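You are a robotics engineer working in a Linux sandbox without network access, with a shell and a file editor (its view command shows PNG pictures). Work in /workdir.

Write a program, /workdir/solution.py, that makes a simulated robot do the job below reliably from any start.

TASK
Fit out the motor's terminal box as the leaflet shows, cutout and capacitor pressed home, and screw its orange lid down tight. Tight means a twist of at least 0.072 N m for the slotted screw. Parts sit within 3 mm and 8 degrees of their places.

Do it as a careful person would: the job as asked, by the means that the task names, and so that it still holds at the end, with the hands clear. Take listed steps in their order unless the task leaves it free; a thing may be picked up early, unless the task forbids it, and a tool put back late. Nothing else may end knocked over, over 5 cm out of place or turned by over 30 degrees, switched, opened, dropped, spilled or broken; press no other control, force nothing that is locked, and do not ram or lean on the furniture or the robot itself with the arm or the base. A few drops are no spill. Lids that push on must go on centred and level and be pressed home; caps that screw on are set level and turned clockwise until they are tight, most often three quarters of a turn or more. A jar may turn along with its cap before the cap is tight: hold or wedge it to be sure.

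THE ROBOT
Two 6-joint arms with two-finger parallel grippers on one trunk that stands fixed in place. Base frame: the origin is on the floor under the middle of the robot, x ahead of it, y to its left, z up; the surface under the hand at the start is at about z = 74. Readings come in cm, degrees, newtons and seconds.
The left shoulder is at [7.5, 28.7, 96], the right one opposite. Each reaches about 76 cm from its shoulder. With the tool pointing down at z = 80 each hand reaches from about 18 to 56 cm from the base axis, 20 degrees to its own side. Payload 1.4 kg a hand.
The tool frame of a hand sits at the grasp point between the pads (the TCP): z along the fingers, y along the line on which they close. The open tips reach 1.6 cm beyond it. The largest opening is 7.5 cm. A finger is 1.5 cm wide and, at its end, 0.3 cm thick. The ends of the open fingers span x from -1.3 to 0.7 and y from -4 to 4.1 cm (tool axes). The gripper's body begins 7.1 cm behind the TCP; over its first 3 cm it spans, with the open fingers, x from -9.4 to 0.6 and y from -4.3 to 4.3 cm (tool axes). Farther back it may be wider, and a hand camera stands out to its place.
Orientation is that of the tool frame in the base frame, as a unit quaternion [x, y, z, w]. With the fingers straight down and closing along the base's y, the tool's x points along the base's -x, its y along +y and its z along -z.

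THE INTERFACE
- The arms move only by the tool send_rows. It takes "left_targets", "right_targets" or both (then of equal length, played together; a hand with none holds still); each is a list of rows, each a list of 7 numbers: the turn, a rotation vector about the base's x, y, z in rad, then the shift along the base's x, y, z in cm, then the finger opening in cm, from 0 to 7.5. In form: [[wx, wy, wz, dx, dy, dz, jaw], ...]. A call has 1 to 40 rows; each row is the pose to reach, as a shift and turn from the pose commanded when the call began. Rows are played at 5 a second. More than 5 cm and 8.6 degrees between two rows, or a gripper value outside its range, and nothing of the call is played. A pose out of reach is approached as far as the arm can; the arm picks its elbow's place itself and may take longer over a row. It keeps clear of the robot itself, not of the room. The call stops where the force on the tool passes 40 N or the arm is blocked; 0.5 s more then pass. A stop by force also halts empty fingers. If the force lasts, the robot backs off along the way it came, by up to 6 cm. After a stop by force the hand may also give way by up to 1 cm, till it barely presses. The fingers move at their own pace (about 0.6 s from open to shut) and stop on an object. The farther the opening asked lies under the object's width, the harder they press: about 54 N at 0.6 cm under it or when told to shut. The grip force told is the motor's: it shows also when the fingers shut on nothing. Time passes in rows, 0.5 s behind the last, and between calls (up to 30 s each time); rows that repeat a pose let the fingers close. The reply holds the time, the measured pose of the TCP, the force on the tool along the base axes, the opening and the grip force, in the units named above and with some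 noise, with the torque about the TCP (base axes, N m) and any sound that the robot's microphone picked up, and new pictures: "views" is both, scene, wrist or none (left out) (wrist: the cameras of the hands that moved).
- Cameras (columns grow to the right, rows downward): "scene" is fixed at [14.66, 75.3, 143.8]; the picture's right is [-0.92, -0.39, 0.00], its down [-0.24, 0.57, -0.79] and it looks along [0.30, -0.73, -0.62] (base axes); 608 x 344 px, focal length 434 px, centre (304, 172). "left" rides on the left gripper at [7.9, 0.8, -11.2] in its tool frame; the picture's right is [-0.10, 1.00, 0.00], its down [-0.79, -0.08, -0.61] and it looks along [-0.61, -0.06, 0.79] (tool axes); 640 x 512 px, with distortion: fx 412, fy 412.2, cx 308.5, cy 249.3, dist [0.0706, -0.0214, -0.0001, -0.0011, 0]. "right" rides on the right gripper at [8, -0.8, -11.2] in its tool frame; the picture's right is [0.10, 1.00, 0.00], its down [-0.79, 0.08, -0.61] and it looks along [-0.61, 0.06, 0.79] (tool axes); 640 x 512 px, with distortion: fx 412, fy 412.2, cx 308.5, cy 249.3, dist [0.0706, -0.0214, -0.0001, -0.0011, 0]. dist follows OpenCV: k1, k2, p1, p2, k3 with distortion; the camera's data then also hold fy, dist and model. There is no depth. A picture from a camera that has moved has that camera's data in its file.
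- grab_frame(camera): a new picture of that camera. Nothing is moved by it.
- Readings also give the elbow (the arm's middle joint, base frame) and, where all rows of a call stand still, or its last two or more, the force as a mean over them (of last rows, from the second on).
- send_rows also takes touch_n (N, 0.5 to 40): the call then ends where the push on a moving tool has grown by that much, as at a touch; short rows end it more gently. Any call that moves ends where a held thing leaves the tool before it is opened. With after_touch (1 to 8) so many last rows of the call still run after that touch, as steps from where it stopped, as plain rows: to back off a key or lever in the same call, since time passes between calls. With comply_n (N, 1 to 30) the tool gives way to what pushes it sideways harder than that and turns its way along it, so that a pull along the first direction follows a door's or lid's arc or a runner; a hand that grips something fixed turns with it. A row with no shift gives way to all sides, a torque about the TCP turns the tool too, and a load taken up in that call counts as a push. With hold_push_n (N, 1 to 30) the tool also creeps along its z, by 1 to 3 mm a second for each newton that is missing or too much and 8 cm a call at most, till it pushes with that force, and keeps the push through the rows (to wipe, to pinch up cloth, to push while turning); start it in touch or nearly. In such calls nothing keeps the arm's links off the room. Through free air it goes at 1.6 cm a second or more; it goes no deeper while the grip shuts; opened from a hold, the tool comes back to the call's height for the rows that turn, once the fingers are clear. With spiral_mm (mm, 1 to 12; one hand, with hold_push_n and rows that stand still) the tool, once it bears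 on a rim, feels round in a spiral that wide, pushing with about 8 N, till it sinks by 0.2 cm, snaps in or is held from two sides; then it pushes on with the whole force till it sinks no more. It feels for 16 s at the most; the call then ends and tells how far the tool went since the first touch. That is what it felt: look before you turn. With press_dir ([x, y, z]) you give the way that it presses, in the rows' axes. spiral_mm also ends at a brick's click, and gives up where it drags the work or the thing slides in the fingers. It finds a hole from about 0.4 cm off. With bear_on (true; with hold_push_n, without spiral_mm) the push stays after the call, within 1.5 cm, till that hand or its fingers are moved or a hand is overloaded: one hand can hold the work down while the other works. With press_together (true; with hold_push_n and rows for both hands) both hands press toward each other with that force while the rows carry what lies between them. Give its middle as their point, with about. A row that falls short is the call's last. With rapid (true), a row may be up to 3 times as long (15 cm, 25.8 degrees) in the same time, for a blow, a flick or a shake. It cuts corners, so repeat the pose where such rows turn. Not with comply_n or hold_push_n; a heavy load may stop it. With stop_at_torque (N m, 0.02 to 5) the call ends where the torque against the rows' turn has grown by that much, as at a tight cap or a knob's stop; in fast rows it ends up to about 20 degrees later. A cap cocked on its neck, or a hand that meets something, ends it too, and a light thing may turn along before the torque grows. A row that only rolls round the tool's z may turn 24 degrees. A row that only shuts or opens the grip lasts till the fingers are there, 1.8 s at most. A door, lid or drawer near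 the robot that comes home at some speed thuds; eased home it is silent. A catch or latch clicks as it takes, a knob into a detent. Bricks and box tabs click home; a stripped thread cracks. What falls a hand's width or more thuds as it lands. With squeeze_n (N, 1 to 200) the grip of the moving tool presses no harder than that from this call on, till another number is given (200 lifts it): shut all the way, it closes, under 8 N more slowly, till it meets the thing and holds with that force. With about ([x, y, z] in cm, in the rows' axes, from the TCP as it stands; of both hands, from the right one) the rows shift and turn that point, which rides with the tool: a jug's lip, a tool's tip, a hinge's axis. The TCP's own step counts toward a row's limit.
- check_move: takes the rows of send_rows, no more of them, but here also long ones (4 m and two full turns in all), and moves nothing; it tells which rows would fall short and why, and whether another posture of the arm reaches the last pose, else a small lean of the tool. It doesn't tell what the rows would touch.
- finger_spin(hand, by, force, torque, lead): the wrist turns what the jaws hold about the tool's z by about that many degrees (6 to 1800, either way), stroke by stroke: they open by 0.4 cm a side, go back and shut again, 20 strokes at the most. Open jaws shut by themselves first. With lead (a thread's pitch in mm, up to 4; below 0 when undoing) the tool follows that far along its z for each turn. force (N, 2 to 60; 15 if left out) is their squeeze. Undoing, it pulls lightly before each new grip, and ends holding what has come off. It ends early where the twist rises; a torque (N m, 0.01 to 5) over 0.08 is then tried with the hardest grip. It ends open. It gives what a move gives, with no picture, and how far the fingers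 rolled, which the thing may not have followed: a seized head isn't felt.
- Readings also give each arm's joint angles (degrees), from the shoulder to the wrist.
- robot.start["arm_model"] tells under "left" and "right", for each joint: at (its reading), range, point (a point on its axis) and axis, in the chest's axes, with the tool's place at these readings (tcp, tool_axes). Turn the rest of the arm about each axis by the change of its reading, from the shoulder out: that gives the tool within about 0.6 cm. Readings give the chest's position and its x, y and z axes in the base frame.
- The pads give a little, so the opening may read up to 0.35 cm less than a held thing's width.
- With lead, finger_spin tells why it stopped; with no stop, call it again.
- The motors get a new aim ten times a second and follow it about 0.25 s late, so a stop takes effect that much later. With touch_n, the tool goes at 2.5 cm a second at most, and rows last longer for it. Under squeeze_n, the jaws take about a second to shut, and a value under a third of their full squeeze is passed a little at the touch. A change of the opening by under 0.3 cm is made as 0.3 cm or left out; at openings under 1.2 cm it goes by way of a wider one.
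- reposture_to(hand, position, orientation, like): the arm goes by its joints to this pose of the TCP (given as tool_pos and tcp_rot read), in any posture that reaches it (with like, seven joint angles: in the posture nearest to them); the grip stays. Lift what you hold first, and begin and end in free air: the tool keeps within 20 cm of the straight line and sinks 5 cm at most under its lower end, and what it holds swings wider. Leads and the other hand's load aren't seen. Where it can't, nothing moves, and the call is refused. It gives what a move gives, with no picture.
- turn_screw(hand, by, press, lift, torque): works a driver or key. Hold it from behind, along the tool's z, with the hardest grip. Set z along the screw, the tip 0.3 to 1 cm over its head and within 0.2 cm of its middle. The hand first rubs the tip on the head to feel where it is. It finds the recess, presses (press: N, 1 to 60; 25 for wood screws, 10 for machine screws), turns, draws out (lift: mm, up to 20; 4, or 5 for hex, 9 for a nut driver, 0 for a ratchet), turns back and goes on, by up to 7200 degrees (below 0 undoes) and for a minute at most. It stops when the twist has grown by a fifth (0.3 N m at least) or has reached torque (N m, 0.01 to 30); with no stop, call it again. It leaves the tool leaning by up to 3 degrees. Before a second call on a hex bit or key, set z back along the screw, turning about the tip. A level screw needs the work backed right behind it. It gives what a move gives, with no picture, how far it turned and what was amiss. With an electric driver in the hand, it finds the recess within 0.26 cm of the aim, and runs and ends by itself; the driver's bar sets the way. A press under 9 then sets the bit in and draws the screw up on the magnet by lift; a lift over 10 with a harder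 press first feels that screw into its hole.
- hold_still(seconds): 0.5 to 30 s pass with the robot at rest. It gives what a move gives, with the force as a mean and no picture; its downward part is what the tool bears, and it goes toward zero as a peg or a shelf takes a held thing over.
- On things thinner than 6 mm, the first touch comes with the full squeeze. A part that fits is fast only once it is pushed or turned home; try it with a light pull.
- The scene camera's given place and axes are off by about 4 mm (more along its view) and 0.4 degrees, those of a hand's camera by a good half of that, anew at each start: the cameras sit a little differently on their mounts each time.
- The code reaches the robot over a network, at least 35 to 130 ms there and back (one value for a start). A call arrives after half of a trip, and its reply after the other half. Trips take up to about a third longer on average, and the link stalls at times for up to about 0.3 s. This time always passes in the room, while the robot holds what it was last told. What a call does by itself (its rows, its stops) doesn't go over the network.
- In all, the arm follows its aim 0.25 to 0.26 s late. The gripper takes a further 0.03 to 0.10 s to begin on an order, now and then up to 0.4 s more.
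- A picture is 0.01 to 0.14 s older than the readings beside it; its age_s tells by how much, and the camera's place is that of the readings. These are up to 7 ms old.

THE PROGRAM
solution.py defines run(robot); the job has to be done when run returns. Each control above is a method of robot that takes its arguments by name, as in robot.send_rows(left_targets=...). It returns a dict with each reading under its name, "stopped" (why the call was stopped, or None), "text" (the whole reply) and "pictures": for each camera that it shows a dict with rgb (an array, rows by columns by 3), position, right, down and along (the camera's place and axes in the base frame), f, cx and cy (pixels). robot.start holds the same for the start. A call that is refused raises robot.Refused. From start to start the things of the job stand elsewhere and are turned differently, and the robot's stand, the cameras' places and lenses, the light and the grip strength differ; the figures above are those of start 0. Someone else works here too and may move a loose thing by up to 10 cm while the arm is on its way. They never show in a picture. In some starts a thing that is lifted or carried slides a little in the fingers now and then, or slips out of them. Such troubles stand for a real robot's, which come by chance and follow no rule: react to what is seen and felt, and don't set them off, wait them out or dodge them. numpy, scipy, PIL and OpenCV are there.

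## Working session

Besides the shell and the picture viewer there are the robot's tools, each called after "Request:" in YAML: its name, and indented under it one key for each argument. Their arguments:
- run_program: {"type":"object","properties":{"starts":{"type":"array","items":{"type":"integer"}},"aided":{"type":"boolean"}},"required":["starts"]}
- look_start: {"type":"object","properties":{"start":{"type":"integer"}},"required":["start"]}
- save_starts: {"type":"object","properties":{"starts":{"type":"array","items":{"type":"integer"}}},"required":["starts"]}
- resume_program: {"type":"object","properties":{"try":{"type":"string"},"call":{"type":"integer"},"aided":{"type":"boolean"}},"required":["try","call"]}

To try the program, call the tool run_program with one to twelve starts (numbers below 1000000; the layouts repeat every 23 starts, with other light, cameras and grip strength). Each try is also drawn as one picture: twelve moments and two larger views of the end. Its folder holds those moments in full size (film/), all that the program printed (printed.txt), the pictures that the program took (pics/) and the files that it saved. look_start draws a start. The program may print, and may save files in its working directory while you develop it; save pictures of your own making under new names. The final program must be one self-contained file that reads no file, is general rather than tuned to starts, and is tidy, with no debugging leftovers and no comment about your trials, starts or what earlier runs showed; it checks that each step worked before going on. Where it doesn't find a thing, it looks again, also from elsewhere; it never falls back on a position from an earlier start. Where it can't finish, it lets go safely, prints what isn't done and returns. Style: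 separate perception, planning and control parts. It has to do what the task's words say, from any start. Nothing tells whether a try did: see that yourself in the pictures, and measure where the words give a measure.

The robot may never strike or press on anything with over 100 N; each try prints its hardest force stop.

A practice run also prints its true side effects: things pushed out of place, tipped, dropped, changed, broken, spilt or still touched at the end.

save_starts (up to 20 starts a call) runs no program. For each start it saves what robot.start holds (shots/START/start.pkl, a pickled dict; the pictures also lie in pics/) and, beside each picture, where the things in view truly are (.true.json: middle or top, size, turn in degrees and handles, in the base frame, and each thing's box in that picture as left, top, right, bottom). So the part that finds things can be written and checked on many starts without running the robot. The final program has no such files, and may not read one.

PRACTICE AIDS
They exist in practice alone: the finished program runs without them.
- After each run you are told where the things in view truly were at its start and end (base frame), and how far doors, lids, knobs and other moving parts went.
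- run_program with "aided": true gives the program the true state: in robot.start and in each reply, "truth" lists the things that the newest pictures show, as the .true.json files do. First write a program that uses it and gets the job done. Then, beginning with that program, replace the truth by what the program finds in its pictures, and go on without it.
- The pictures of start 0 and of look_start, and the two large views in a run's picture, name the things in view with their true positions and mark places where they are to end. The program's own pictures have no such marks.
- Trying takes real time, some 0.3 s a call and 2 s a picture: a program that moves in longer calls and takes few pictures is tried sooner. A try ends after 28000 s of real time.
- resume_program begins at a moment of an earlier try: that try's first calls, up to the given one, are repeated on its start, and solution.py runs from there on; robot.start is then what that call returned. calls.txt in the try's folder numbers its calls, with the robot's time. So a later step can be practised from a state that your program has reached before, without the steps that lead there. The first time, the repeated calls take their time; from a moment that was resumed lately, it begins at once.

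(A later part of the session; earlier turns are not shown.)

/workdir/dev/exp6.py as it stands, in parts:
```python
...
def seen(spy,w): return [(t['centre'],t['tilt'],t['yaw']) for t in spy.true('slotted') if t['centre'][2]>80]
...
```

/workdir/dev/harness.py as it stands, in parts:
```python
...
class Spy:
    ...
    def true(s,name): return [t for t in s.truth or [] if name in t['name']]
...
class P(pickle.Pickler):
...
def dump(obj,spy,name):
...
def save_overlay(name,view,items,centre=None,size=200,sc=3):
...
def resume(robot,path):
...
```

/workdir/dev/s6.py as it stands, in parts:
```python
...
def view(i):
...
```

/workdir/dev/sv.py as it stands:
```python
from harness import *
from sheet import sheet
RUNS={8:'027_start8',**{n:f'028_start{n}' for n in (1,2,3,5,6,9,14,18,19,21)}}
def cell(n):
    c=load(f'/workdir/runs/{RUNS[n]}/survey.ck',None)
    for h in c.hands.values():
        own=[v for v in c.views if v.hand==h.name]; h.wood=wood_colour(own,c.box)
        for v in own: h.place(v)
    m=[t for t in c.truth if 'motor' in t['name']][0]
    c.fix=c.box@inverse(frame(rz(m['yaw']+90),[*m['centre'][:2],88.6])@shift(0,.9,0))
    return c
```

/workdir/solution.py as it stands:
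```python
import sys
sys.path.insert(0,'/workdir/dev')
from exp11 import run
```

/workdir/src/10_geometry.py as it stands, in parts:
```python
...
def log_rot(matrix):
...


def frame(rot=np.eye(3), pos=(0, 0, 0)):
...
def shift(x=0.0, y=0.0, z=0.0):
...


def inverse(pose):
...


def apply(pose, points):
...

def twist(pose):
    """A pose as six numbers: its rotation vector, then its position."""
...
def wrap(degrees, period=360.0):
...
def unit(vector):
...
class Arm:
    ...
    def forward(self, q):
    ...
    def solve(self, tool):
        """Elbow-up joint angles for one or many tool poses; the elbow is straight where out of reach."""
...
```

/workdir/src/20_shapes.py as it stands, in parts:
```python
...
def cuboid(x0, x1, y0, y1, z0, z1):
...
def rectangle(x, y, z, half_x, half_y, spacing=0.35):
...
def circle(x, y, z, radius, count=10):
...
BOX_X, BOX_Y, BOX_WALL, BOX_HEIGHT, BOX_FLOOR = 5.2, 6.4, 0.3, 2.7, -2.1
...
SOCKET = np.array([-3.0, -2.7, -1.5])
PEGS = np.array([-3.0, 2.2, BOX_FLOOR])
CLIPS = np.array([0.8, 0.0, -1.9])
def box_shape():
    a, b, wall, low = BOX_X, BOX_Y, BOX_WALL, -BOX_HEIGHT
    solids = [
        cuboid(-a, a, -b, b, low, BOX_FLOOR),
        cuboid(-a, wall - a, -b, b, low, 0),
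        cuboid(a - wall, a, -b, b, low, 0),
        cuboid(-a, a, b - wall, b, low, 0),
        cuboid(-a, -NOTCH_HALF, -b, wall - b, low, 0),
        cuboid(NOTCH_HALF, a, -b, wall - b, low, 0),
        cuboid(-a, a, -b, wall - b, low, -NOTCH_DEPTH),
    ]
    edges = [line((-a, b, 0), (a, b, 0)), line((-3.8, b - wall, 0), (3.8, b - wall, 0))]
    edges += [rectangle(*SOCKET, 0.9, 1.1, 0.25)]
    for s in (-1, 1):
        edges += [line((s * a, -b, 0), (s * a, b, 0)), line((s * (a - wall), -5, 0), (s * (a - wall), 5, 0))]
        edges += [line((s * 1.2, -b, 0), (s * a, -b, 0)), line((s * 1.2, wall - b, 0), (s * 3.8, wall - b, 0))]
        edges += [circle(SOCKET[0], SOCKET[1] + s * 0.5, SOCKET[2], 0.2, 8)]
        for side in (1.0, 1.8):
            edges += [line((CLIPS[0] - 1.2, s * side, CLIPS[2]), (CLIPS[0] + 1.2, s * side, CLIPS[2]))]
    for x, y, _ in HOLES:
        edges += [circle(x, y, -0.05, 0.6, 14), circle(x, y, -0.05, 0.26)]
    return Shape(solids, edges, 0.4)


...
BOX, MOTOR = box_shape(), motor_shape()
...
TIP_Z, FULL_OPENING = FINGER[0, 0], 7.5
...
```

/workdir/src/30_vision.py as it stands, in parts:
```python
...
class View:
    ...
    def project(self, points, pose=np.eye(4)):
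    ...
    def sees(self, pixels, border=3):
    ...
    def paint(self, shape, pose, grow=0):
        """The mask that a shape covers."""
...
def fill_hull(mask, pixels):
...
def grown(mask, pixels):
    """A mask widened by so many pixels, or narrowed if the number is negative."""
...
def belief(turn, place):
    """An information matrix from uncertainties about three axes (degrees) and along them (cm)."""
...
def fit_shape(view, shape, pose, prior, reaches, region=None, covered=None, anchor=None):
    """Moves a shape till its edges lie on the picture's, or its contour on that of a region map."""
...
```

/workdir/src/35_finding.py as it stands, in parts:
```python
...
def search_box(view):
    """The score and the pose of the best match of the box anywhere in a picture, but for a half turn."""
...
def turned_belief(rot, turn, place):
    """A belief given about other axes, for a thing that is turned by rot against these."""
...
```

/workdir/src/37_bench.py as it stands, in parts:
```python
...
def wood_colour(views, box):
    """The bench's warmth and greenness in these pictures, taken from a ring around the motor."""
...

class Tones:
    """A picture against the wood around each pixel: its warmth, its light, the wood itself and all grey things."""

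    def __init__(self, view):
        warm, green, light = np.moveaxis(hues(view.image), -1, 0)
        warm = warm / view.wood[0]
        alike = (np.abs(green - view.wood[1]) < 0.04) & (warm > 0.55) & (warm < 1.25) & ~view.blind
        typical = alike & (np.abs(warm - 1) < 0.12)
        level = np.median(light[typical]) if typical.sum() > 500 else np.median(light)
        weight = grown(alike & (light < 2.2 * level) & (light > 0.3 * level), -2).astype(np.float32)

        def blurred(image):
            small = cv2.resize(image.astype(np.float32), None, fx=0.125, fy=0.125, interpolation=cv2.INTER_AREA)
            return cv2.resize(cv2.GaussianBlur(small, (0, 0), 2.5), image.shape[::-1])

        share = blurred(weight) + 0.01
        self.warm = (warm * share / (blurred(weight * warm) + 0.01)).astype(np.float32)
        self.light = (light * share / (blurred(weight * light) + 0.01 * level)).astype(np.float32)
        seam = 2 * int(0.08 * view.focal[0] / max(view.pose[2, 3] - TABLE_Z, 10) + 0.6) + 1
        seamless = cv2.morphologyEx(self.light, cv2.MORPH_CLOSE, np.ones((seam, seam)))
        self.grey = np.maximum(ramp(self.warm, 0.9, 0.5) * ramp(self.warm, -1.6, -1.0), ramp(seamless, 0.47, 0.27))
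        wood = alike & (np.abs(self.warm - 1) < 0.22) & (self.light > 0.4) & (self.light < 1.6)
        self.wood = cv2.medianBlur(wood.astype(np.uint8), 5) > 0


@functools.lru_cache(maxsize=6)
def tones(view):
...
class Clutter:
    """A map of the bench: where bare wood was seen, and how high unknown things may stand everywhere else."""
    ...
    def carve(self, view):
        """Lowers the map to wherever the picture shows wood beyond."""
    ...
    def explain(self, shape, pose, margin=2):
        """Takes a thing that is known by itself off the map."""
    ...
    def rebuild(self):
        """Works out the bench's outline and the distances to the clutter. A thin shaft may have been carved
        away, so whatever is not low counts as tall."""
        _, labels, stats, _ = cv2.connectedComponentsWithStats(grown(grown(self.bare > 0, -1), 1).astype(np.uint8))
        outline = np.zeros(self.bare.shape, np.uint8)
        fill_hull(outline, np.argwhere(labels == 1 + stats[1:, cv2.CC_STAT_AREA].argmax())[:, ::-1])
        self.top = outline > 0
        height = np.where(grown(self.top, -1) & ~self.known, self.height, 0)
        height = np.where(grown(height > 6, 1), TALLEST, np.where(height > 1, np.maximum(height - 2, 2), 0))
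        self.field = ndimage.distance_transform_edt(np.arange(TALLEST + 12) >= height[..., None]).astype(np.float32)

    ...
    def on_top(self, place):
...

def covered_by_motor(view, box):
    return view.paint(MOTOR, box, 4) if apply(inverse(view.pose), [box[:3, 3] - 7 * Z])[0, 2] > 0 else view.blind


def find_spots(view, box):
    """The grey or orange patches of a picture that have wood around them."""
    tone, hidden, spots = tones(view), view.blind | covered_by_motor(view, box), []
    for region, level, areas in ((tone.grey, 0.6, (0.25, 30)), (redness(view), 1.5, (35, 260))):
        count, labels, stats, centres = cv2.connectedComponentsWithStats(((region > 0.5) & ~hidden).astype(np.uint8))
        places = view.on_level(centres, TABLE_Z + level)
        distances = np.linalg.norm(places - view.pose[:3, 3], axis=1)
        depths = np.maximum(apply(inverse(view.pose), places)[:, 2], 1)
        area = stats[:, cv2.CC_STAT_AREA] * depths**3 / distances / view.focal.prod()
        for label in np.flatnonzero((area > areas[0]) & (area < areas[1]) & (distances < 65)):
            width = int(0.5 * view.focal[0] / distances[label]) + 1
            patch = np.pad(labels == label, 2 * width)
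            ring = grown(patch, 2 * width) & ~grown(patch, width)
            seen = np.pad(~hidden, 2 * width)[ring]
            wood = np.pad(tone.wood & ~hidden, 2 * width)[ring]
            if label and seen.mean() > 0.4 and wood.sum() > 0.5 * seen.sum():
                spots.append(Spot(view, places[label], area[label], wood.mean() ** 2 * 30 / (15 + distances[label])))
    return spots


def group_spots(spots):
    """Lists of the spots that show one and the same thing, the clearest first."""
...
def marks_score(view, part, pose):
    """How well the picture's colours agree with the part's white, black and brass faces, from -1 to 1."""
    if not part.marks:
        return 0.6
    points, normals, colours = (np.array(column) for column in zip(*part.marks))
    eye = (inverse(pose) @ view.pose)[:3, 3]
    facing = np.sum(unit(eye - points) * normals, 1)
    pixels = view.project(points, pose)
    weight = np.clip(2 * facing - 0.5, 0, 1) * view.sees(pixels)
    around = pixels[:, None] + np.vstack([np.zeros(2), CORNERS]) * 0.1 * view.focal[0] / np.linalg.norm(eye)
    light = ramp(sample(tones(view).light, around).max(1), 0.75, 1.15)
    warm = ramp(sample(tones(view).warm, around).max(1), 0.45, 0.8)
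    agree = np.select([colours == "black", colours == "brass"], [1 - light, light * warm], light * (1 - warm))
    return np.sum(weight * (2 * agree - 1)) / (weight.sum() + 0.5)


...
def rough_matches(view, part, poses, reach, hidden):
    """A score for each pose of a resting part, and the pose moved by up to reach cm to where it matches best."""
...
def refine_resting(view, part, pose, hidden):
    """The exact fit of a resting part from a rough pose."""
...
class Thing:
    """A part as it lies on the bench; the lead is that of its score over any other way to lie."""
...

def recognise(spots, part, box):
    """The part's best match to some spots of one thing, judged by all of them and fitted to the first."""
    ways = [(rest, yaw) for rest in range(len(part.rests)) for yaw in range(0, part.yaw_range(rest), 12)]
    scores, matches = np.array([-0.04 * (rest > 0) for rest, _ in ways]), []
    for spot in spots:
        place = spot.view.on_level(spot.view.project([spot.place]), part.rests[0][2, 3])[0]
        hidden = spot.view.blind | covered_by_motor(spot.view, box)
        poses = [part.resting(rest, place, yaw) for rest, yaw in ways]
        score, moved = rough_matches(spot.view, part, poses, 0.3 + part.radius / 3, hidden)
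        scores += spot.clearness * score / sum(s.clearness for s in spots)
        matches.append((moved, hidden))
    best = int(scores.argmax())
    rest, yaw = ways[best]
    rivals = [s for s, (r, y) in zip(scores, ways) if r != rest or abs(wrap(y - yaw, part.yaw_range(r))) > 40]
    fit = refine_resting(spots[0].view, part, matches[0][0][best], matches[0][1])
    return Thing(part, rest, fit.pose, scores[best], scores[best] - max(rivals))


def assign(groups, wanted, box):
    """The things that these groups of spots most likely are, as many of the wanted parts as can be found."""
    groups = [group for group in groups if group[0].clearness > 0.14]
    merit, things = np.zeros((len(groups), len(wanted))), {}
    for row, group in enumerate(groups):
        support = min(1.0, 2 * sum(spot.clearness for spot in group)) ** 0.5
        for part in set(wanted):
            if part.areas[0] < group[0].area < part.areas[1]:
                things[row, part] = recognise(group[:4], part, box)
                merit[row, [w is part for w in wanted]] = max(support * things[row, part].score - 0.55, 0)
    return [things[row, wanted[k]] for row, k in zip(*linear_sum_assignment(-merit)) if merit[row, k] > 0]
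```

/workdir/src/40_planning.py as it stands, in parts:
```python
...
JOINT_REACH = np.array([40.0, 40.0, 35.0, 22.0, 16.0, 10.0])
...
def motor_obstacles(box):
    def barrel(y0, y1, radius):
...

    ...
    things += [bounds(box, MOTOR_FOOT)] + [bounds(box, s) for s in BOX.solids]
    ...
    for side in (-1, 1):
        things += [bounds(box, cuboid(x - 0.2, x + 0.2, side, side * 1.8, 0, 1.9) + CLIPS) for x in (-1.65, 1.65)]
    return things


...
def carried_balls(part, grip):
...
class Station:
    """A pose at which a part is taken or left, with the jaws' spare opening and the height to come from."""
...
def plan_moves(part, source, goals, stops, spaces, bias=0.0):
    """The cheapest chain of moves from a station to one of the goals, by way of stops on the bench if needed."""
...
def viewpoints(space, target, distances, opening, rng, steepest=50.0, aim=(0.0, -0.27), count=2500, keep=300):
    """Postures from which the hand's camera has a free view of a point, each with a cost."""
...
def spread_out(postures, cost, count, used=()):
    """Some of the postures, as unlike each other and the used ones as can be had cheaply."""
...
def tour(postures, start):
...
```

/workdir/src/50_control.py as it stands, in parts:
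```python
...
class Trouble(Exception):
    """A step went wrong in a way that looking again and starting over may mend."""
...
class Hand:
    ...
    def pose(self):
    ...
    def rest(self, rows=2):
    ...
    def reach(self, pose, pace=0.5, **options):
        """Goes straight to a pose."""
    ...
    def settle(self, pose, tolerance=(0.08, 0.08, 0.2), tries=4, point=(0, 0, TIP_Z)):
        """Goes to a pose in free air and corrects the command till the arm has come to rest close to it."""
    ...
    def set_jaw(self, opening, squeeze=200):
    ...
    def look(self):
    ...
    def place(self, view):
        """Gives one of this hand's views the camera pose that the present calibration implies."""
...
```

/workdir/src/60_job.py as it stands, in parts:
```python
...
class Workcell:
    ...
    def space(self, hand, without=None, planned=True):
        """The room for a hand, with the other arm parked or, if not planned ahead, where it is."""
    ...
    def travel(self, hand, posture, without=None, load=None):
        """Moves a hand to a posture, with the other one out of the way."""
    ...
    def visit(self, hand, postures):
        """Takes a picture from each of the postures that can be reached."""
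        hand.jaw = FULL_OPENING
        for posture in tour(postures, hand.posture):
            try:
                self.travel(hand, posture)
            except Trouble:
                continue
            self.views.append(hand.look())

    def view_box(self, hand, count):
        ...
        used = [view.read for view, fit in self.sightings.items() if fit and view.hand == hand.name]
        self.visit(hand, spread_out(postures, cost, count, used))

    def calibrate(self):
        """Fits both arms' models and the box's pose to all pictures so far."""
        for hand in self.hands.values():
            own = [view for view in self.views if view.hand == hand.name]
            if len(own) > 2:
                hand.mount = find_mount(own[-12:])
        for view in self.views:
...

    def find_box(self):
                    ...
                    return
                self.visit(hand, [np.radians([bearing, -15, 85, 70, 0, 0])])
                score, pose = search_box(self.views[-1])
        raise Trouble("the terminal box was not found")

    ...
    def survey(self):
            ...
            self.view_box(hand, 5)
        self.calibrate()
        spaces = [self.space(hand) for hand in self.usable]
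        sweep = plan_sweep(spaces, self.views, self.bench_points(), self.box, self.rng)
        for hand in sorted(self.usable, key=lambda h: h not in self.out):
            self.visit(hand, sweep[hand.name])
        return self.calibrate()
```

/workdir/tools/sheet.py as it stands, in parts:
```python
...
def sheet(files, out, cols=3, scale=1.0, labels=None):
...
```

View /workdir/tmp/a.png

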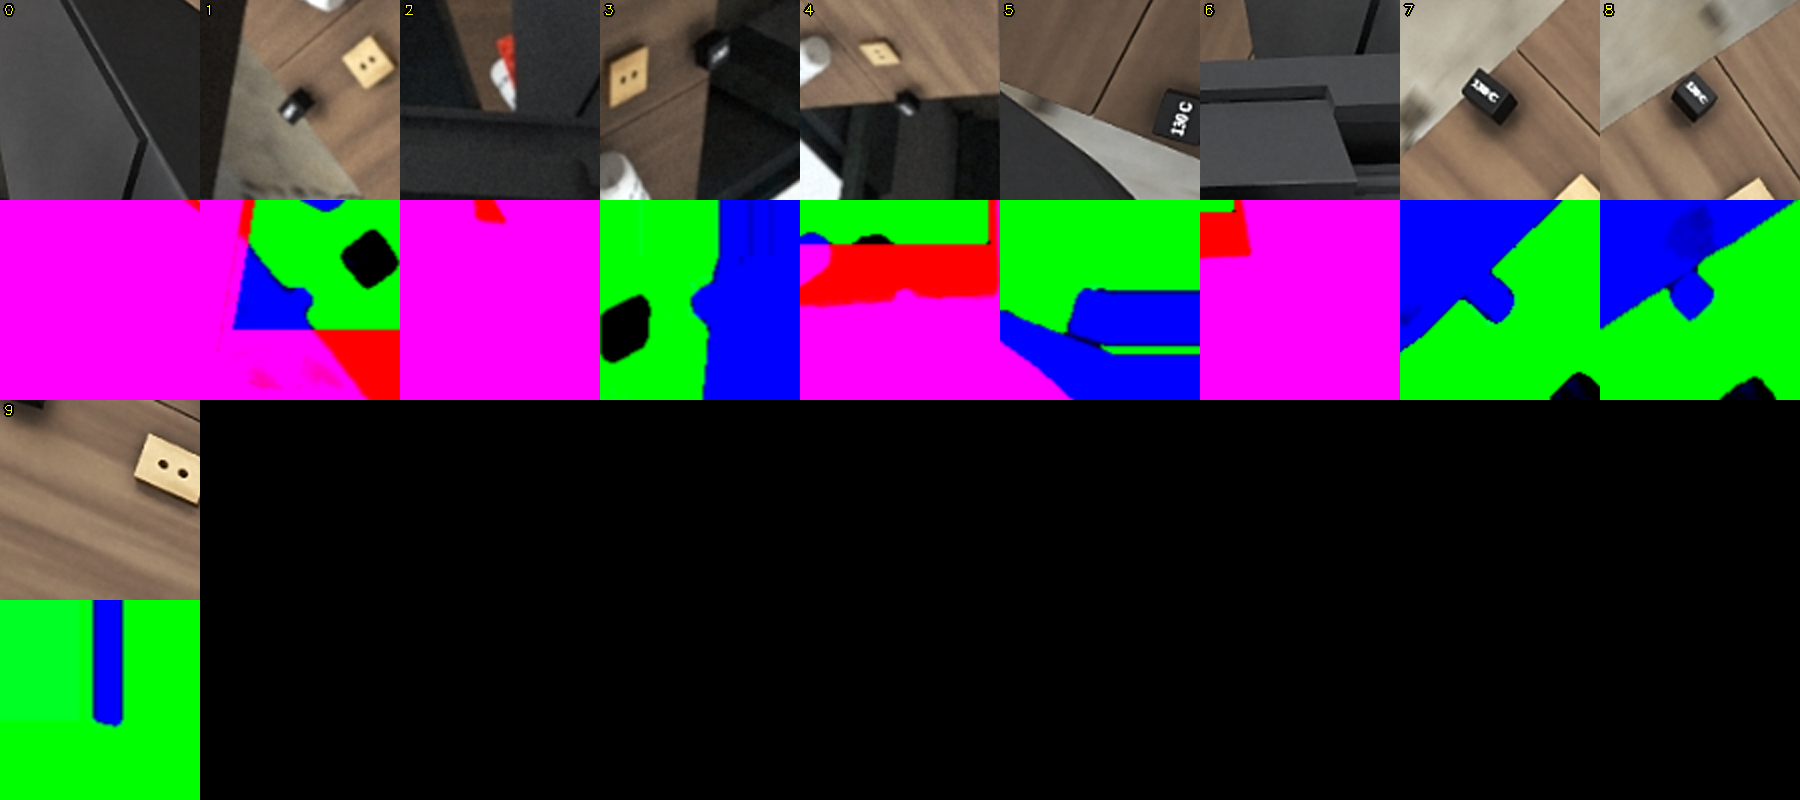

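```bash
cd /workdir; python3 - <<'E'
s=open('src/37_bench.py').read()
s=s.replace('''        self.wood = cv2.medianBlur(wood.astype(np.uint8), 5) > 0
''','''        self.wood = cv2.medianBlur(wood.astype(np.uint8), 5) > 0
        self.beyond = ~grown(convex_outline(self.wood, 0.15), -2)
''')
s=s.replace('''class Tones:''','''def convex_outline(mask, share):
    """The convex hull of those pieces of a mask that have at least this share of the largest one's size."""
    _, labels, stats, _ = cv2.connectedComponentsWithStats(mask.astype(np.uint8))
    sizes = stats[:, cv2.CC_STAT_AREA] * (np.arange(len(stats)) > 0)
    hull = np.zeros(mask.shape, np.uint8)
    if sizes.max() > 0:
        fill_hull(hull, np.argwhere((sizes >= share * sizes.max())[labels])[:, ::-1])
    return hull > 0


class Tones:''')
a=s.index("        _, labels, stats, _ = cv2.connectedComponentsWithStats(grown(grown(self.bare"); b=s.index("        height = np.where(grown(self.top")
s=s[:a]+"        self.top = convex_outline(grown(grown(self.bare > 0, -1), 1), 1.0)\n"+s[b:]
s=s.replace('''def covered_by_motor(view, box):
    return view.paint(MOTOR, box, 4) if apply(inverse(view.pose), [box[:3, 3] - 7 * Z])[0, 2] > 0 else view.blind
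''','''def off_bench(view, box):
    """The pixels that show the hand, the motor or what is beyond the bench."""
    ahead = apply(inverse(view.pose), [box[:3, 3] - 7 * Z])[0, 2] > 0
    return view.blind | tones(view).beyond | (view.paint(MOTOR, box, 4) & ahead)
''')
s=s.replace("view.blind | covered_by_motor(view, box), []","off_bench(view, box), []").replace("spot.view.blind | covered_by_motor(spot.view, box)","off_bench(spot.view, box)")
s=s.replace("seen.mean() > 0.4 and","seen.mean() > 0.3 and").replace("wood.mean() ** 2 * 30","wood.mean() * wood.sum() / seen.sum() * 30").replace("clearness > 0.14]","clearness > 0.17]")
open('src/37_bench.py','w').write(s)
E
python3 dev/findtest.py 'list(RUNS)'
```

```text
8 17s blo/0 0.96+0.33 0.5 0 | cut/0 0.88+0.14 0.6 1 | cap/0 0.92+0.05 0.6 -1 | gro/0 0.78+0.05 0.8 -1 | lid/0 0.97+0.22 0.6 1 | scr/0 0.76+0.18  | scr/0 0.72+0.16  | scr/0 0.76+0.14  | scr/0 0.74+0.16  MISSED []
1 8s blo/0 1.07+0.36 0.1 -1 | cut/0 0.99+0.15 0.3 1 | cap/0 1.02+0.16 0.4 1 | gro/0 1.02+0.02 0.2 -1 | lid/0 0.93+0.26 0.2 0 | scr/0 0.79+0.18  | scr/0 0.78+0.14  | scr/0 0.80+0.15  | scr/0 0.76+0.13  MISSED []
2 8s blo/0 0.58+0.11 0.5 0 | cut/0 1.03+0.18 1.0 -1 | cap/0 0.86+0.06 0.9 1 | gro/0 1.02+0.04 0.4 0 | lid/0 0.72+0.13 0.3 -0 | scr/0 0.85+0.14  | scr/0 0.85+0.20  | scr/0 0.81+0.17  | scr/0 0.75+0.17  MISSED []
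3 10s blo/0 0.95+0.38 0.2 -1 | cut/0 0.96+0.16 0.1 2 | cap/0 0.90+0.09 0.3 -2 | gro/0 0.96+0.04 0.1 -1 | lid/0 1.01+0.26 0.4 0 | scr/0 0.79+0.18  | scr/0 0.71+0.10  | scr/0 0.72+0.15  | scr/0 0.77+0.17  MISSED []
5 8s blo/0 1.03+0.39 0.1 -0 | cut/0 0.97+0.12 0.2 -2 | cap/0 1.00+0.21 0.1 1 | gro/0 0.99+0.03 0.4 -1 | lid/0 0.79+0.13 0.6 0 | scr/0 0.83+0.18  | scr/0 0.76+0.16  | scr/0 0.82+0.16  | scr/0 0.74+0.14  MISSED []
6 12s blo/0 0.96+0.41 0.0 -0 | cut/0 0.93+0.10 0.5 1 | cap/0 1.05+0.17 0.5 -2 | gro/0 1.02+0.03 0.1 0 | lid/0 0.80+0.13 0.1 0 | scr/0 0.78+0.13  | scr/0 0.82+0.20  | scr/0 0.70+0.13  | scr/0 0.82+0.21  MISSED []
9 9s blo/0 1.02+0.40 0.3 -1 | cut/0 0.97+0.18 0.1 0 | cap/0 0.88+0.05 0.8 1 | gro/0 1.01+0.02 0.2 -0 | lid/0 0.91+0.20 0.2 -0 | scr/0 0.80+0.16  | scr/0 0.83+0.22  | scr/0 0.77+0.19  | scr/0 0.83+0.18  MISSED []
14 8s blo/0 0.97+0.38 0.1 -0 | cut/0 0.99+0.18 0.1 -1 | cap/0 1.00+0.08 1.1 -0 | gro/0 0.94+0.02 0.7 -1 | lid/0 0.85+0.19 0.7 -1 | scr/0 0.78+0.16  | scr/0 0.71+0.15  | scr/0 0.75+0.18  | scr/0 0.71+0.07  MISSED []
18 10s blo/0 0.89+0.35 0.3 -1 | cut/0 0.95+0.16 0.1 2 | cap/0 1.04+0.06 0.3 -2 | gro/0 1.01+0.04 0.1 0 | lid/0 0.93+0.18 0.3 -0 | scr/0 0.70+0.15  | scr/0 0.65+0.13  | scr/0 0.66+0.14  | scr/0 0.66+0.08  MISSED []
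19 10s blo/0 0.91+0.19 0.1 0 | cut/0 0.69+0.15 0.5 1 | cap/0 1.00+0.13 0.5 -1 | gro/0 1.03+0.04 0.1 -1 | lid/0 1.02+0.32 0.4 0 | scr/0 0.80+0.18  | scr/0 0.79+0.11  | scr/0 0.79+0.14  | scr/0 0.76+0.16  MISSED []
21 10s blo/0 0.99+0.28 0.2 0 | cut/0 0.96+0.23 0.2 0 | cap/0 0.97+0.00 0.2 180 | gro/0 0.92+0.03 0.2 0 | lid/0 0.91+0.22 0.3 1 | scr/0 0.70+0.07  | scr/0 0.71+0.09  | scr/0 0.71+0.17  | scr/0 0.55+0.10  MISSED []
```

```bash
cd /workdir; cat > tmp/t.py <<'E'
import sys; sys.path.insert(0,'/workdir/dev')
from sv import *
ims=[]; lab=[]
V=[]
for n in (1,6,19,5):
    c=cell(n)
    for v,f in c.sightings.items():
        if f:
            B=v.pose@f.pose; e=(inverse(B)@v.pose)[:3,3]
            V.append((v,B,e))
def show(target,extra,size,want):
    for w in want:
        ok=[(v,B,e) for v,B,e in V if v.sees(v.project([target],B),30)[0]]
        v,B,e=max(ok,key=lambda x:unit(x[2]-target)@unit(np.array(w,float))-.01*np.linalg.norm(x[2]))
        s=int(size*412/np.linalg.norm(e-target)); sc=380/s
        u=v.project([target],B)[0]
        im=cv2.warpAffine(v.rgb[...,::-1],np.float32([[sc,0,190-sc*u[0]],[0,sc,190-sc*u[1]]]),(380,380),flags=cv2.INTER_CUBIC)
        for p in (v.project(extra,B)-u)*sc+190: cv2.circle(im,tuple(int(x) for x in (p*16).round()),16,(0,255,0),-1,cv2.LINE_AA,4)
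        ims.append(im); lab.append(str(e.round()))
W=[(1,0,1),(0,1,1.2),(0,-1,1.2),(-1,0,2),(0,0,1)]
show(np.array([-3,2.2,-1.5]),np.vstack([circle(-3,y,z,.15,6)[:,:3] for y in (1.4,3.0) for z in (-2.1,-1.1)]),4,W)
show(SOCKET,np.vstack([rectangle(-3,-2.7,z,.9,1.1,.3)[:,:3] for z in (-1.5,-2.1)]+[circle(-3,-2.7+y,-1.5,.2,6)[:,:3] for y in (-.5,.5)]),4,W)
show(np.array([.8,0,-1]),np.array([(.8+x,y,z) for x in (-1.5,1.5) for y in (-1.8,-1,1,1.8) for z in (-1.9,-1,0)]),6.5,W)
show(np.array([0,-6.25,-.8]),np.array([(x,y,z) for x in (-.75,.75) for y in (-6.4,-6.1) for z in (-1.6,-.8,0)]),4,W)
sheet(ims,'/workdir/tmp/a.png',5,1,lab)
E
python3 tmp/t.py
```

```text
(no output)
```

View /workdir/tmp/a.png

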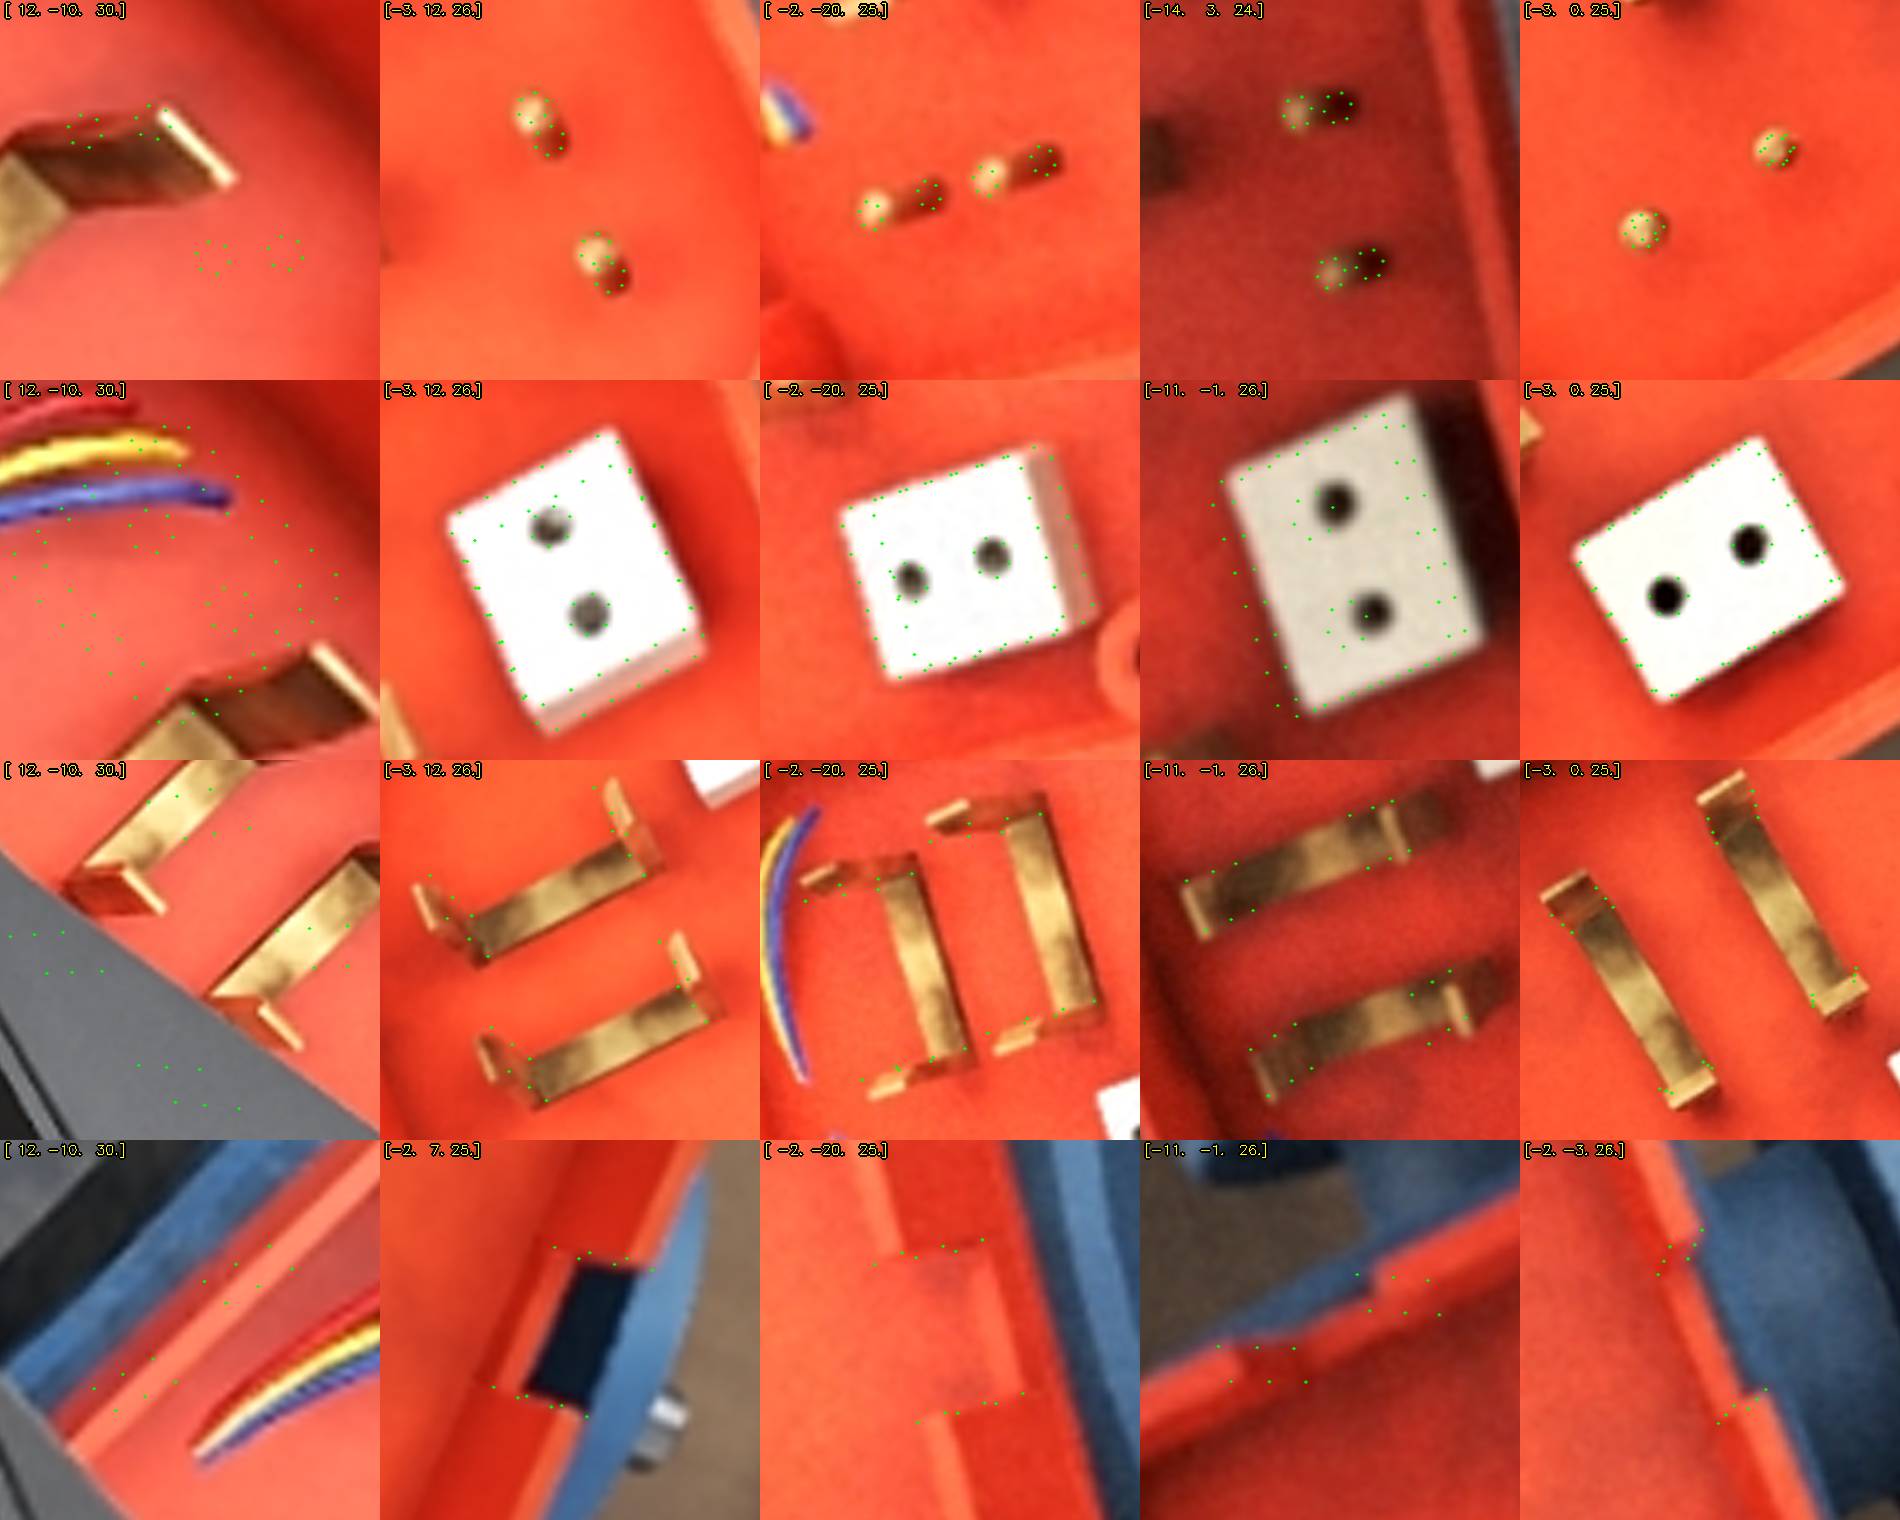

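```bash
cd /workdir; python3 - <<'E'
s=open('src/20_shapes.py').read()
s=s.replace("""        edges += [circle(SOCKET[0], SOCKET[1] + s * 0.5, SOCKET[2], 0.2, 8)]
""","""        edges += [circle(SOCKET[0], SOCKET[1] + s * 0.5, SOCKET[2], 0.2, 8)]
        edges += [circle(PEGS[0], PEGS[1] + s * 0.8, PEGS[2] + PEG_HEIGHT, 0.2, 8)]
""").replace("PEGS = np.array([-3.0, 2.2, BOX_FLOOR])","PEGS, PEG_HEIGHT = np.array([-3.0, 2.2, BOX_FLOOR]), 1.0")
open('src/20_shapes.py','w').write(s)
s=open('src/40_planning.py').read()
s=s.replace("cuboid(x - 0.2, x + 0.2, side, side * 1.8, 0, 1.9) + CLIPS) for x in (-1.65, 1.65)]","cuboid(x - 0.25, x + 0.25, side, side * 1.8, 0, 2.4) + CLIPS) for x in (-1.65, 1.65)]")
open('src/40_planning.py','w').write(s)
s=open('src/37_bench.py').read()
s=s.replace("np.clip(2 * facing - 0.5, 0, 1)","np.clip(2.5 * facing - 0.8, 0, 1)").replace("things[row, part].score - 0.55, 0)","things[row, part].score - 0.45, 0)")
open('src/37_bench.py','w').write(s)

s=open('src/60_job.py').read()
s=s.replace("""        for hand in self.hands.values():
            hand.arm = arms[hand.name]
""","""        for hand in self.hands.values():
            hand.arm = arms[hand.name]
            hand.wood = wood_colour([view for view in self.views if view.hand == hand.name], self.box)
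""")
s=s.replace("""        return self.calibrate()
""","""        self.calibrate()

    def map_bench(self, wanted):
        self.clutter, self.loose = Clutter(self.box), []
        self.take_stock(self.study(self.views), wanted)

    def study(self, views):
        \"\"\"Enters pictures into the map, and returns the groups of spots that they show.\"\"\"
        spots = []
        for view in views:
            self.clutter.carve(view)
            spots += find_spots(view, self.box)
        self.clutter.rebuild()
        return group_spots([spot for spot in spots if self.clutter.on_top(spot.place)])

    def take_stock(self, groups, wanted):
        found = assign([g for g in groups if not any(thing.shows_as(g[0]) for thing in self.loose)], wanted, self.box)
        for thing in found:
            self.clutter.explain(thing.part.shape, thing.pose)
        self.clutter.rebuild()
        self.loose += found
        return found

    def look_at(self, place, distance, earlier=(), along=None, hands=None):
        \"\"\"A picture of a place from a side unlike those of earlier ones, if possible along a level direction.\"\"\"
        for distances in ((distance, 1.3 * distance), (1.3 * distance, 2 * distance), (2 * distance, 55)):
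            options = []
            for hand in hands or self.usable:
                postures, cost = viewpoints(self.space(hand), place, distances, FULL_OPENING, self.rng, count=4000)
                sights = unit(place - (hand.arm.forward(postures) @ hand.mount)[:, :3, 3])
                cost += 0.01 * np.linalg.norm((postures - hand.posture) * JOINT_REACH, axis=1) + 0.4 * (hand not in self.out)
                for view in earlier:
                    cost += 3 * np.exp(-8 * np.sum((sights - unit(place - view.pose[:3, 3])) ** 2, 1))
                if along is not None:
                    cost -= 4 * np.minimum(np.abs(sights @ along), 0.65)
                options += [(cost[k], hand, postures[k]) for k in np.argsort(cost)[:2]]
            for _, hand, posture in sorted(options, key=first):
                seen = self.visit(hand, [posture])
                if seen:
                    return seen[0]
        raise Trouble(f"no view of {np.round(place[:2])} can be had")

    def inspect(self, thing):
        \"\"\"Looks at a loose part from close by till it is clear how it lies; returns whether it is still there.\"\"\"
        part, views, spots, seen = thing.part, [], [], None
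        for _ in range(4):
            along = thing.pose[:3, 1] if part is CAPACITOR else None
            views.append(self.look_at(thing.pose[:3, 3], max(17, 3.2 * part.radius), views, along))
            spots += [g[0] for g in self.study(views[-1:]) if thing.shows_as(g[0])]
            seen = spots and recognise(sorted(spots, key=lambda spot: -spot.clearness), part, self.box)
            if seen and seen.score > 0.6 and seen.lead > (0.1 if part is CAPACITOR else 0.03):
                break
            if not seen and len(views) > 1:
                break
        if not seen or seen.score < 0.55:
            self.loose.remove(thing)
            return False
        thing.rest, thing.pose = seen.rest, seen.pose
        return True
""")
s=s.replace("""        hand.jaw = FULL_OPENING
        for posture in tour(postures, hand.posture):
            try:
                self.travel(hand, posture)
            except Trouble:
                continue
            self.views.append(hand.look())
""","""        hand.jaw, views = FULL_OPENING, []
        for posture in tour(postures, hand.posture):
            try:
                self.travel(hand, posture)
            except Trouble:
                continue
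            views.append(hand.look())
        return views
""")
s=s.replace("        self.visit(hand, spread_out(postures, cost, count, used))","        self.views += self.visit(hand, spread_out(postures, cost, count, used))")
s=s.replace("                self.visit(hand, [np.radians([bearing, -15, 85, 70, 0, 0])])\n                score, pose = search_box(self.views[-1])","                self.views += self.visit(hand, [np.radians([bearing, -15, 85, 70, 0, 0])])\n                score, pose = search_box(self.views[-1])")
s=s.replace("            self.visit(hand, sweep[hand.name])","            self.views += self.visit(hand, sweep[hand.name])")
open('src/60_job.py','w').write(s)
s=open('src/37_bench.py').read()
s=s.replace("""

def recognise(spots""","""
    def shows_as(self, spot):
        near = np.linalg.norm((spot.place - self.pose[:3, 3])[:2]) < 1.6 + self.part.radius / 3
        return near and self.part.areas[0] < spot.area < self.part.areas[1]


def recognise(spots""")
s+='''

def fit_held(view, part, grip):
    """The fit of a part in the fingers, from a rough grip: its pose in the tool's frame."""
    prior = turned_belief(grip[:3, :3], (0.7, 2.5, 0.7), (0.25, 0.03, 0.25))
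    return fit_shape(view, part.shape, view.tool @ grip, prior, (8, 6, 4, 3, 2))
'''
open('src/37_bench.py','w').write(s)
E
cat > dev/exp12.py <<'E'
from harness import *
import traceback
def tw(P): t=twist(P); return np.r_[np.degrees(t[:3]),t[3:]]
def lean(P): return int(np.degrees(np.arccos(-P[2,2]))*(1 if P[2,0]>0 else -1))
KEY={BLOCK:'block',CUTOUT:'cutout',CAPACITOR:'capac',GROMMET:'grommet',LID:'lid',SCREW:'slotted'}
def truth(spy,c,part):
    m=[t for t in c.truth if 'motor' in t['name']][0]; B=frame(rz(m['yaw']+90),[*m['centre'][:2],88.6])@shift(0,.9,0)
    return [(apply(inverse(B),[t['centre']])[0].round(2).tolist(),t['tilt'],wrap(t['yaw']-m['yaw'])) for t in spy.true(KEY[part]) if t['centre'][2]>76.5]
def pick(c,spy,thing,mv):
    part=thing.part; h=c.hands[mv.hand]; h.jaw=min(7.5,mv.width+1.2)
    c.travel(h,h.arm.solve(shift(z=2.5)@thing.pose@mv.tool))
    v=h.look(); hid=off_bench(v,c.box); sc,P=rough_matches(v,part,[thing.pose],1.5,hid); f=refine_resting(v,part,P[0],v.blind)
    print('refit',sc.round(2),round(f.share,2),tw(inverse(thing.pose)@f.pose)); save_overlay(f'{spy.n}_pre',v,[(part.shape,f.pose)],f.pose[:3,3],160,3)
    pose=Thing(part,thing.rest,f.pose).pose; pose[2,3]=f.pose[2,3]; T=pose@mv.tool
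    h.settle(shift(z=.8)@T,(.1,.1,.3),3); h.reach(T); print('down',(h.pose-T)[:3,3])
    h.set_jaw(mv.width-.7); print('closed',h.opening,h.reply[h.name+'_gripper_force'])
    grip=inverse(h.pose)@pose; grip[1,3]=inverse(mv.tool)[1,3]; grip[:3,:3]=mv.tool[:3,:3].T
    h.reach(shift(z=2.5)@h.pose); h.rest(); v=h.look(); f=fit_held(v,part,grip); g=inverse(v.tool)@f.pose
    print('held',round(f.share,2),grip[:3,3],g[:3,3],np.degrees(log_rot(g[:3,:3]@grip[:3,:3].T))); save_overlay(f'{spy.n}_held',v,[(part.shape,f.pose)],f.pose[:3,3],160,3)
    c.loose.remove(thing); return h,g
class Ins:
    def __init__(s,c,spy,h,part,g,seat): s.c,s.h,s.part,s.g,s.seat,s.box,s.spy=c,h,part,g,seat,c.box,spy
    def at(s,z,dx=0,dy=0): return s.box@shift(dx,dy,z)@s.seat@inverse(s.g)
    def now(s): return tw(inverse(s.box)@s.h.pose@s.g@inverse(s.seat@shift()))[:3].round(1),(inverse(s.box)@s.h.pose@s.g-s.seat)[:3,3]
    def see(s,name):
        v=s.h.look(); f=fit_held(v,s.part,s.g); s.g=inverse(v.tool)@f.pose; cov=v.paint(s.part.shape,f.pose,3)
        for p,q in s.c.placed: cov|=v.paint(p.shape,s.box@q,4)
        b=fit_shape(v,BOX,s.box,belief(1,.5),(12,8,5,3,2,2),covered=cov); d=tw(inverse(s.box)@b.pose); s.box=b.pose
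        print(name,'box',round(b.share,2),b.count,d[3:],'part',round(f.share,2),s.g[:3,3],'now',*s.now(),truth(s.spy,s.c,s.part),s.h.opening)
        save_overlay(f'{s.spy.n}_{name}',v,[(BOX,b.pose),(s.part.shape,f.pose)],f.pose[:3,3],240,2)
def plan(c,thing):
    part=thing.part; sp=[c.space(h,thing) for h in c.usable]
    goals=[Station(c.box@g,.5,1.0-g[2,3]-part.low[2],.1) for g in part.seats]
    mv=plan_moves(part,Station(thing.pose,1.2,2.5,.15),goals,lambda:[],sp)[0]
    print(part.name,mv.hand,'w',mv.width,'lean',lean(thing.pose@mv.tool),lean(mv.target.pose@mv.tool),'cost',round(mv.cost,1),inverse(mv.tool)[:3,3]); return mv
def fetch(c,spy,part):
    thing=[t for t in c.loose if t.part is part][0]; old=thing.pose
    print('inspect',c.inspect(thing),thing.rest,tw(inverse(old)@thing.pose)); mv=plan(c,thing)
    h,g=pick(c,spy,thing,mv); I=Ins(c,spy,h,part,g,inverse(c.box)@mv.target.pose)
    c.travel(h,h.arm.solve(I.at(mv.target.rise)),load=carried_balls(part,g)); I.see('above'); return I
ENTRY={BLOCK:1.0,CUTOUT:.54,CAPACITOR:1.9,GROMMET:1.9}
def start(robot,n):
    spy,c=resume(robot,f'/workdir/runs/{"027" if n==8 else "028"}_start{n}/survey.ck')
    for h in c.hands.values():
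        own=[v for v in c.views if v.hand==h.name]; h.wood=wood_colour(own,c.box)
        for v in own: h.place(v)
    c.map_bench(list(PARTS)+[SCREW]*3); return spy,c
def run(robot):
    try:
        spy,c=start(robot,21)
        for part in (BLOCK,):
            I=fetch(c,spy,part); h=I.h; e=ENTRY[part]
            h.settle(I.at(e+.35),(.05,.05,.15),5); I.see('near'); c.I=I; dump(c,spy,'near')
            for k in range(4):
                h.settle(I.at(e+.3),(.04,.04,.15),5); print(' aim',*I.now())
                h.reach(I.at(-.2),.15); h.rest(1); print(' down',*I.now(),h.force); I.see('down')
                if I.now()[1][2]<e-.55: break
    except Exception: traceback.print_exc()
E
sed -i 's/exp11/exp12/' solution.py
```

```text
(no output)
```

Request:
resume_program:
  try: "028_start21"
  call: 64
  aided: true

```text
start 21: the program ran to its end; ended at 177 s after 15 calls; force stops 0; side effects: none; picture: runs/031_start21/film.png
truly, at the start (base frame, cm): terminal block middle [35.3, -4.7, 74.7], turned 57.0 degrees; cable grommet middle [60.9, -0.5, 74.9], turned -66.0 degrees; hooded box lid middle [53.5, -24.4, 75.7], turned 87.0 degrees; thermal cutout middle [44.0, 25.9, 74.9], turned -80.0 degrees; run capacitor middle [36.7, 2.8, 75.5], turned -24.0 degrees; slotted screw middle [50.6, 20.2, 74.3], turned 167.0 degrees; slotted screw middle [48.7, -13.8, 74.4], turned 91.0 degrees; slotted screw middle [35.9, -10.8, 74.3], turned 177.0 degrees; slotted screw middle [52.6, -9.1, 74.4], turned 43.0 degrees; blue wound pole middle [40.1, -40.0, 76.8], turned 0.0 degrees; open pump motor middle [50.5, 4.1, 81.3], turned -90.0 degrees; blue wound pole middle [47.1, -40.0, 76.8], turned 0.0 degrees; cross screwdriver middle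 [57.7, -40.5, 84.8], turned -107.0 degrees; yellow wound pole middle [40.1, -47.0, 76.8], turned 0.0 degrees; yellow wound pole middle [47.1, -47.0, 76.8], turned 0.0 degrees; red wound pole middle [40.1, -54.0, 76.8], turned 0.0 degrees
truly, at the end (base frame, cm): terminal block middle [35.5, -5.0, 74.7], turned 60.0 degrees; cable grommet middle [60.9, -0.5, 74.9], turned -66.0 degrees; hooded box lid middle [53.5, -24.4, 75.7], turned 87.0 degrees; thermal cutout middle [44.0, 25.9, 74.9], turned -80.0 degrees; run capacitor middle [36.7, 2.8, 75.5], turned -24.0 degrees; slotted screw middle [50.6, 20.2, 74.3], turned 167.0 degrees; slotted screw middle [48.7, -13.8, 74.4], turned 91.0 degrees; slotted screw middle [35.9, -10.8, 74.3], turned 177.0 degrees; open pump motor middle [50.5, 4.1, 81.3], turned -90.0 degrees; blue wound pole middle [40.1, -40.0, 76.8], turned 0.0 degrees; blue wound pole middle [47.1, -40.0, 76.8], turned 0.0 degrees; cross screwdriver middle [57.7, -40.5, 84.8], turned -107.0 degrees; yellow wound pole middle [47.1, -47.0, 76.8], turned 0.0 degrees
inspect True 0 [ 0.    0.    0.08 -0.23  0.2   0.  ]
terminal block right w 1.6 lean -40 -40 cost 16.4 [ 0.1 -0.   1.3]
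refit [0.37] 0.85 [-0.11 -0.06 -0.65  0.37 -0.17  0.18]
down [-0.01 -0.12 -0.15]
closed 1.54 34.3
  [79 t=176.8] stopped in row 1 (right hand): the held thing left the tool; the commanded pose is now the measured one
Traceback (most recent call last):
  File "/workdir/dev/exp12.py", line 52, in run
    I=fetch(c,spy,part); h=I.h; e=ENTRY[part]
  File "/workdir/dev/exp12.py", line 39, in fetch
    h,g=pick(c,spy,thing,mv); I=Ins(c,spy,h,part,g,inverse(c.box)@mv.target.pose)
        ~~~~^^^^^^^^^^^^^^^^
  File "/workdir/dev/exp12.py", line 18, in pick
    h.reach(shift(z=2.5)@h.pose); h.rest(); v=h.look(); f=fit_held(v,part,grip); g=inverse(v.tool)@f.pose
                                  ~~~~~~^^
  File "/workdir/src/50_control.py", line 70, in rest
    self.send([self.command] * rows)
    ~~~~~~~~~^^^^^^^^^^^^^^^^^^^^^^^
  File "/workdir/src/50_control.py", line 67, in send
    self.play(rows[first : first + 20], [self.jaw] * len(rows[first : first + 20]), **options)
    ~~~~~~~~~^^^^^^^^^^^^^^^^^^^^^^^^^^^^^^^^^^^^^^^^^^^^^^^^^^^^^^^^^^^^^^^^^^^^^^^^^^^^^^^^^
  File "/workdir/src/50_control.py", line 54, in play
    raise Stopped(self.reply["stopped"] or f"a pose was out of the {self.name} arm's reach")
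lib.Stopped: stopped in row 1 (right hand): the held thing left the tool; the commanded pose is now the measured one
```

```bash
cd /workdir; ls runs/031_start21 runs/031_start21/pics; cat runs/031_start21/calls.txt | tail -16; python3 tools/sheet.py tmp/a.png 3 1 runs/031_start21/*_pre.jpg runs/031_start21/pics/*right.png
```

```text
runs/031_start21:
72_pre.jpg
calls.txt
film
film.png
pics
printed.txt
solution.py

runs/031_start21/pics:
083_left.json
083_left.png
086_left.json
086_left.png
094_right.json
094_right.png
64 133.8 s grab_frame
65 146.9 s send_rows
66 147.0 s grab_frame
67 152.8 s send_rows
68 156.7 s send_rows
69 161.5 s send_rows
70 166.3 s send_rows
71 170.3 s send_rows
72 170.4 s grab_frame
73 171.6 s send_rows
74 172.5 s send_rows
75 173.3 s send_rows
76 174.2 s send_rows
77 175.2 s send_rows
78 176.2 s send_rows
79 176.8 s send_rows
```

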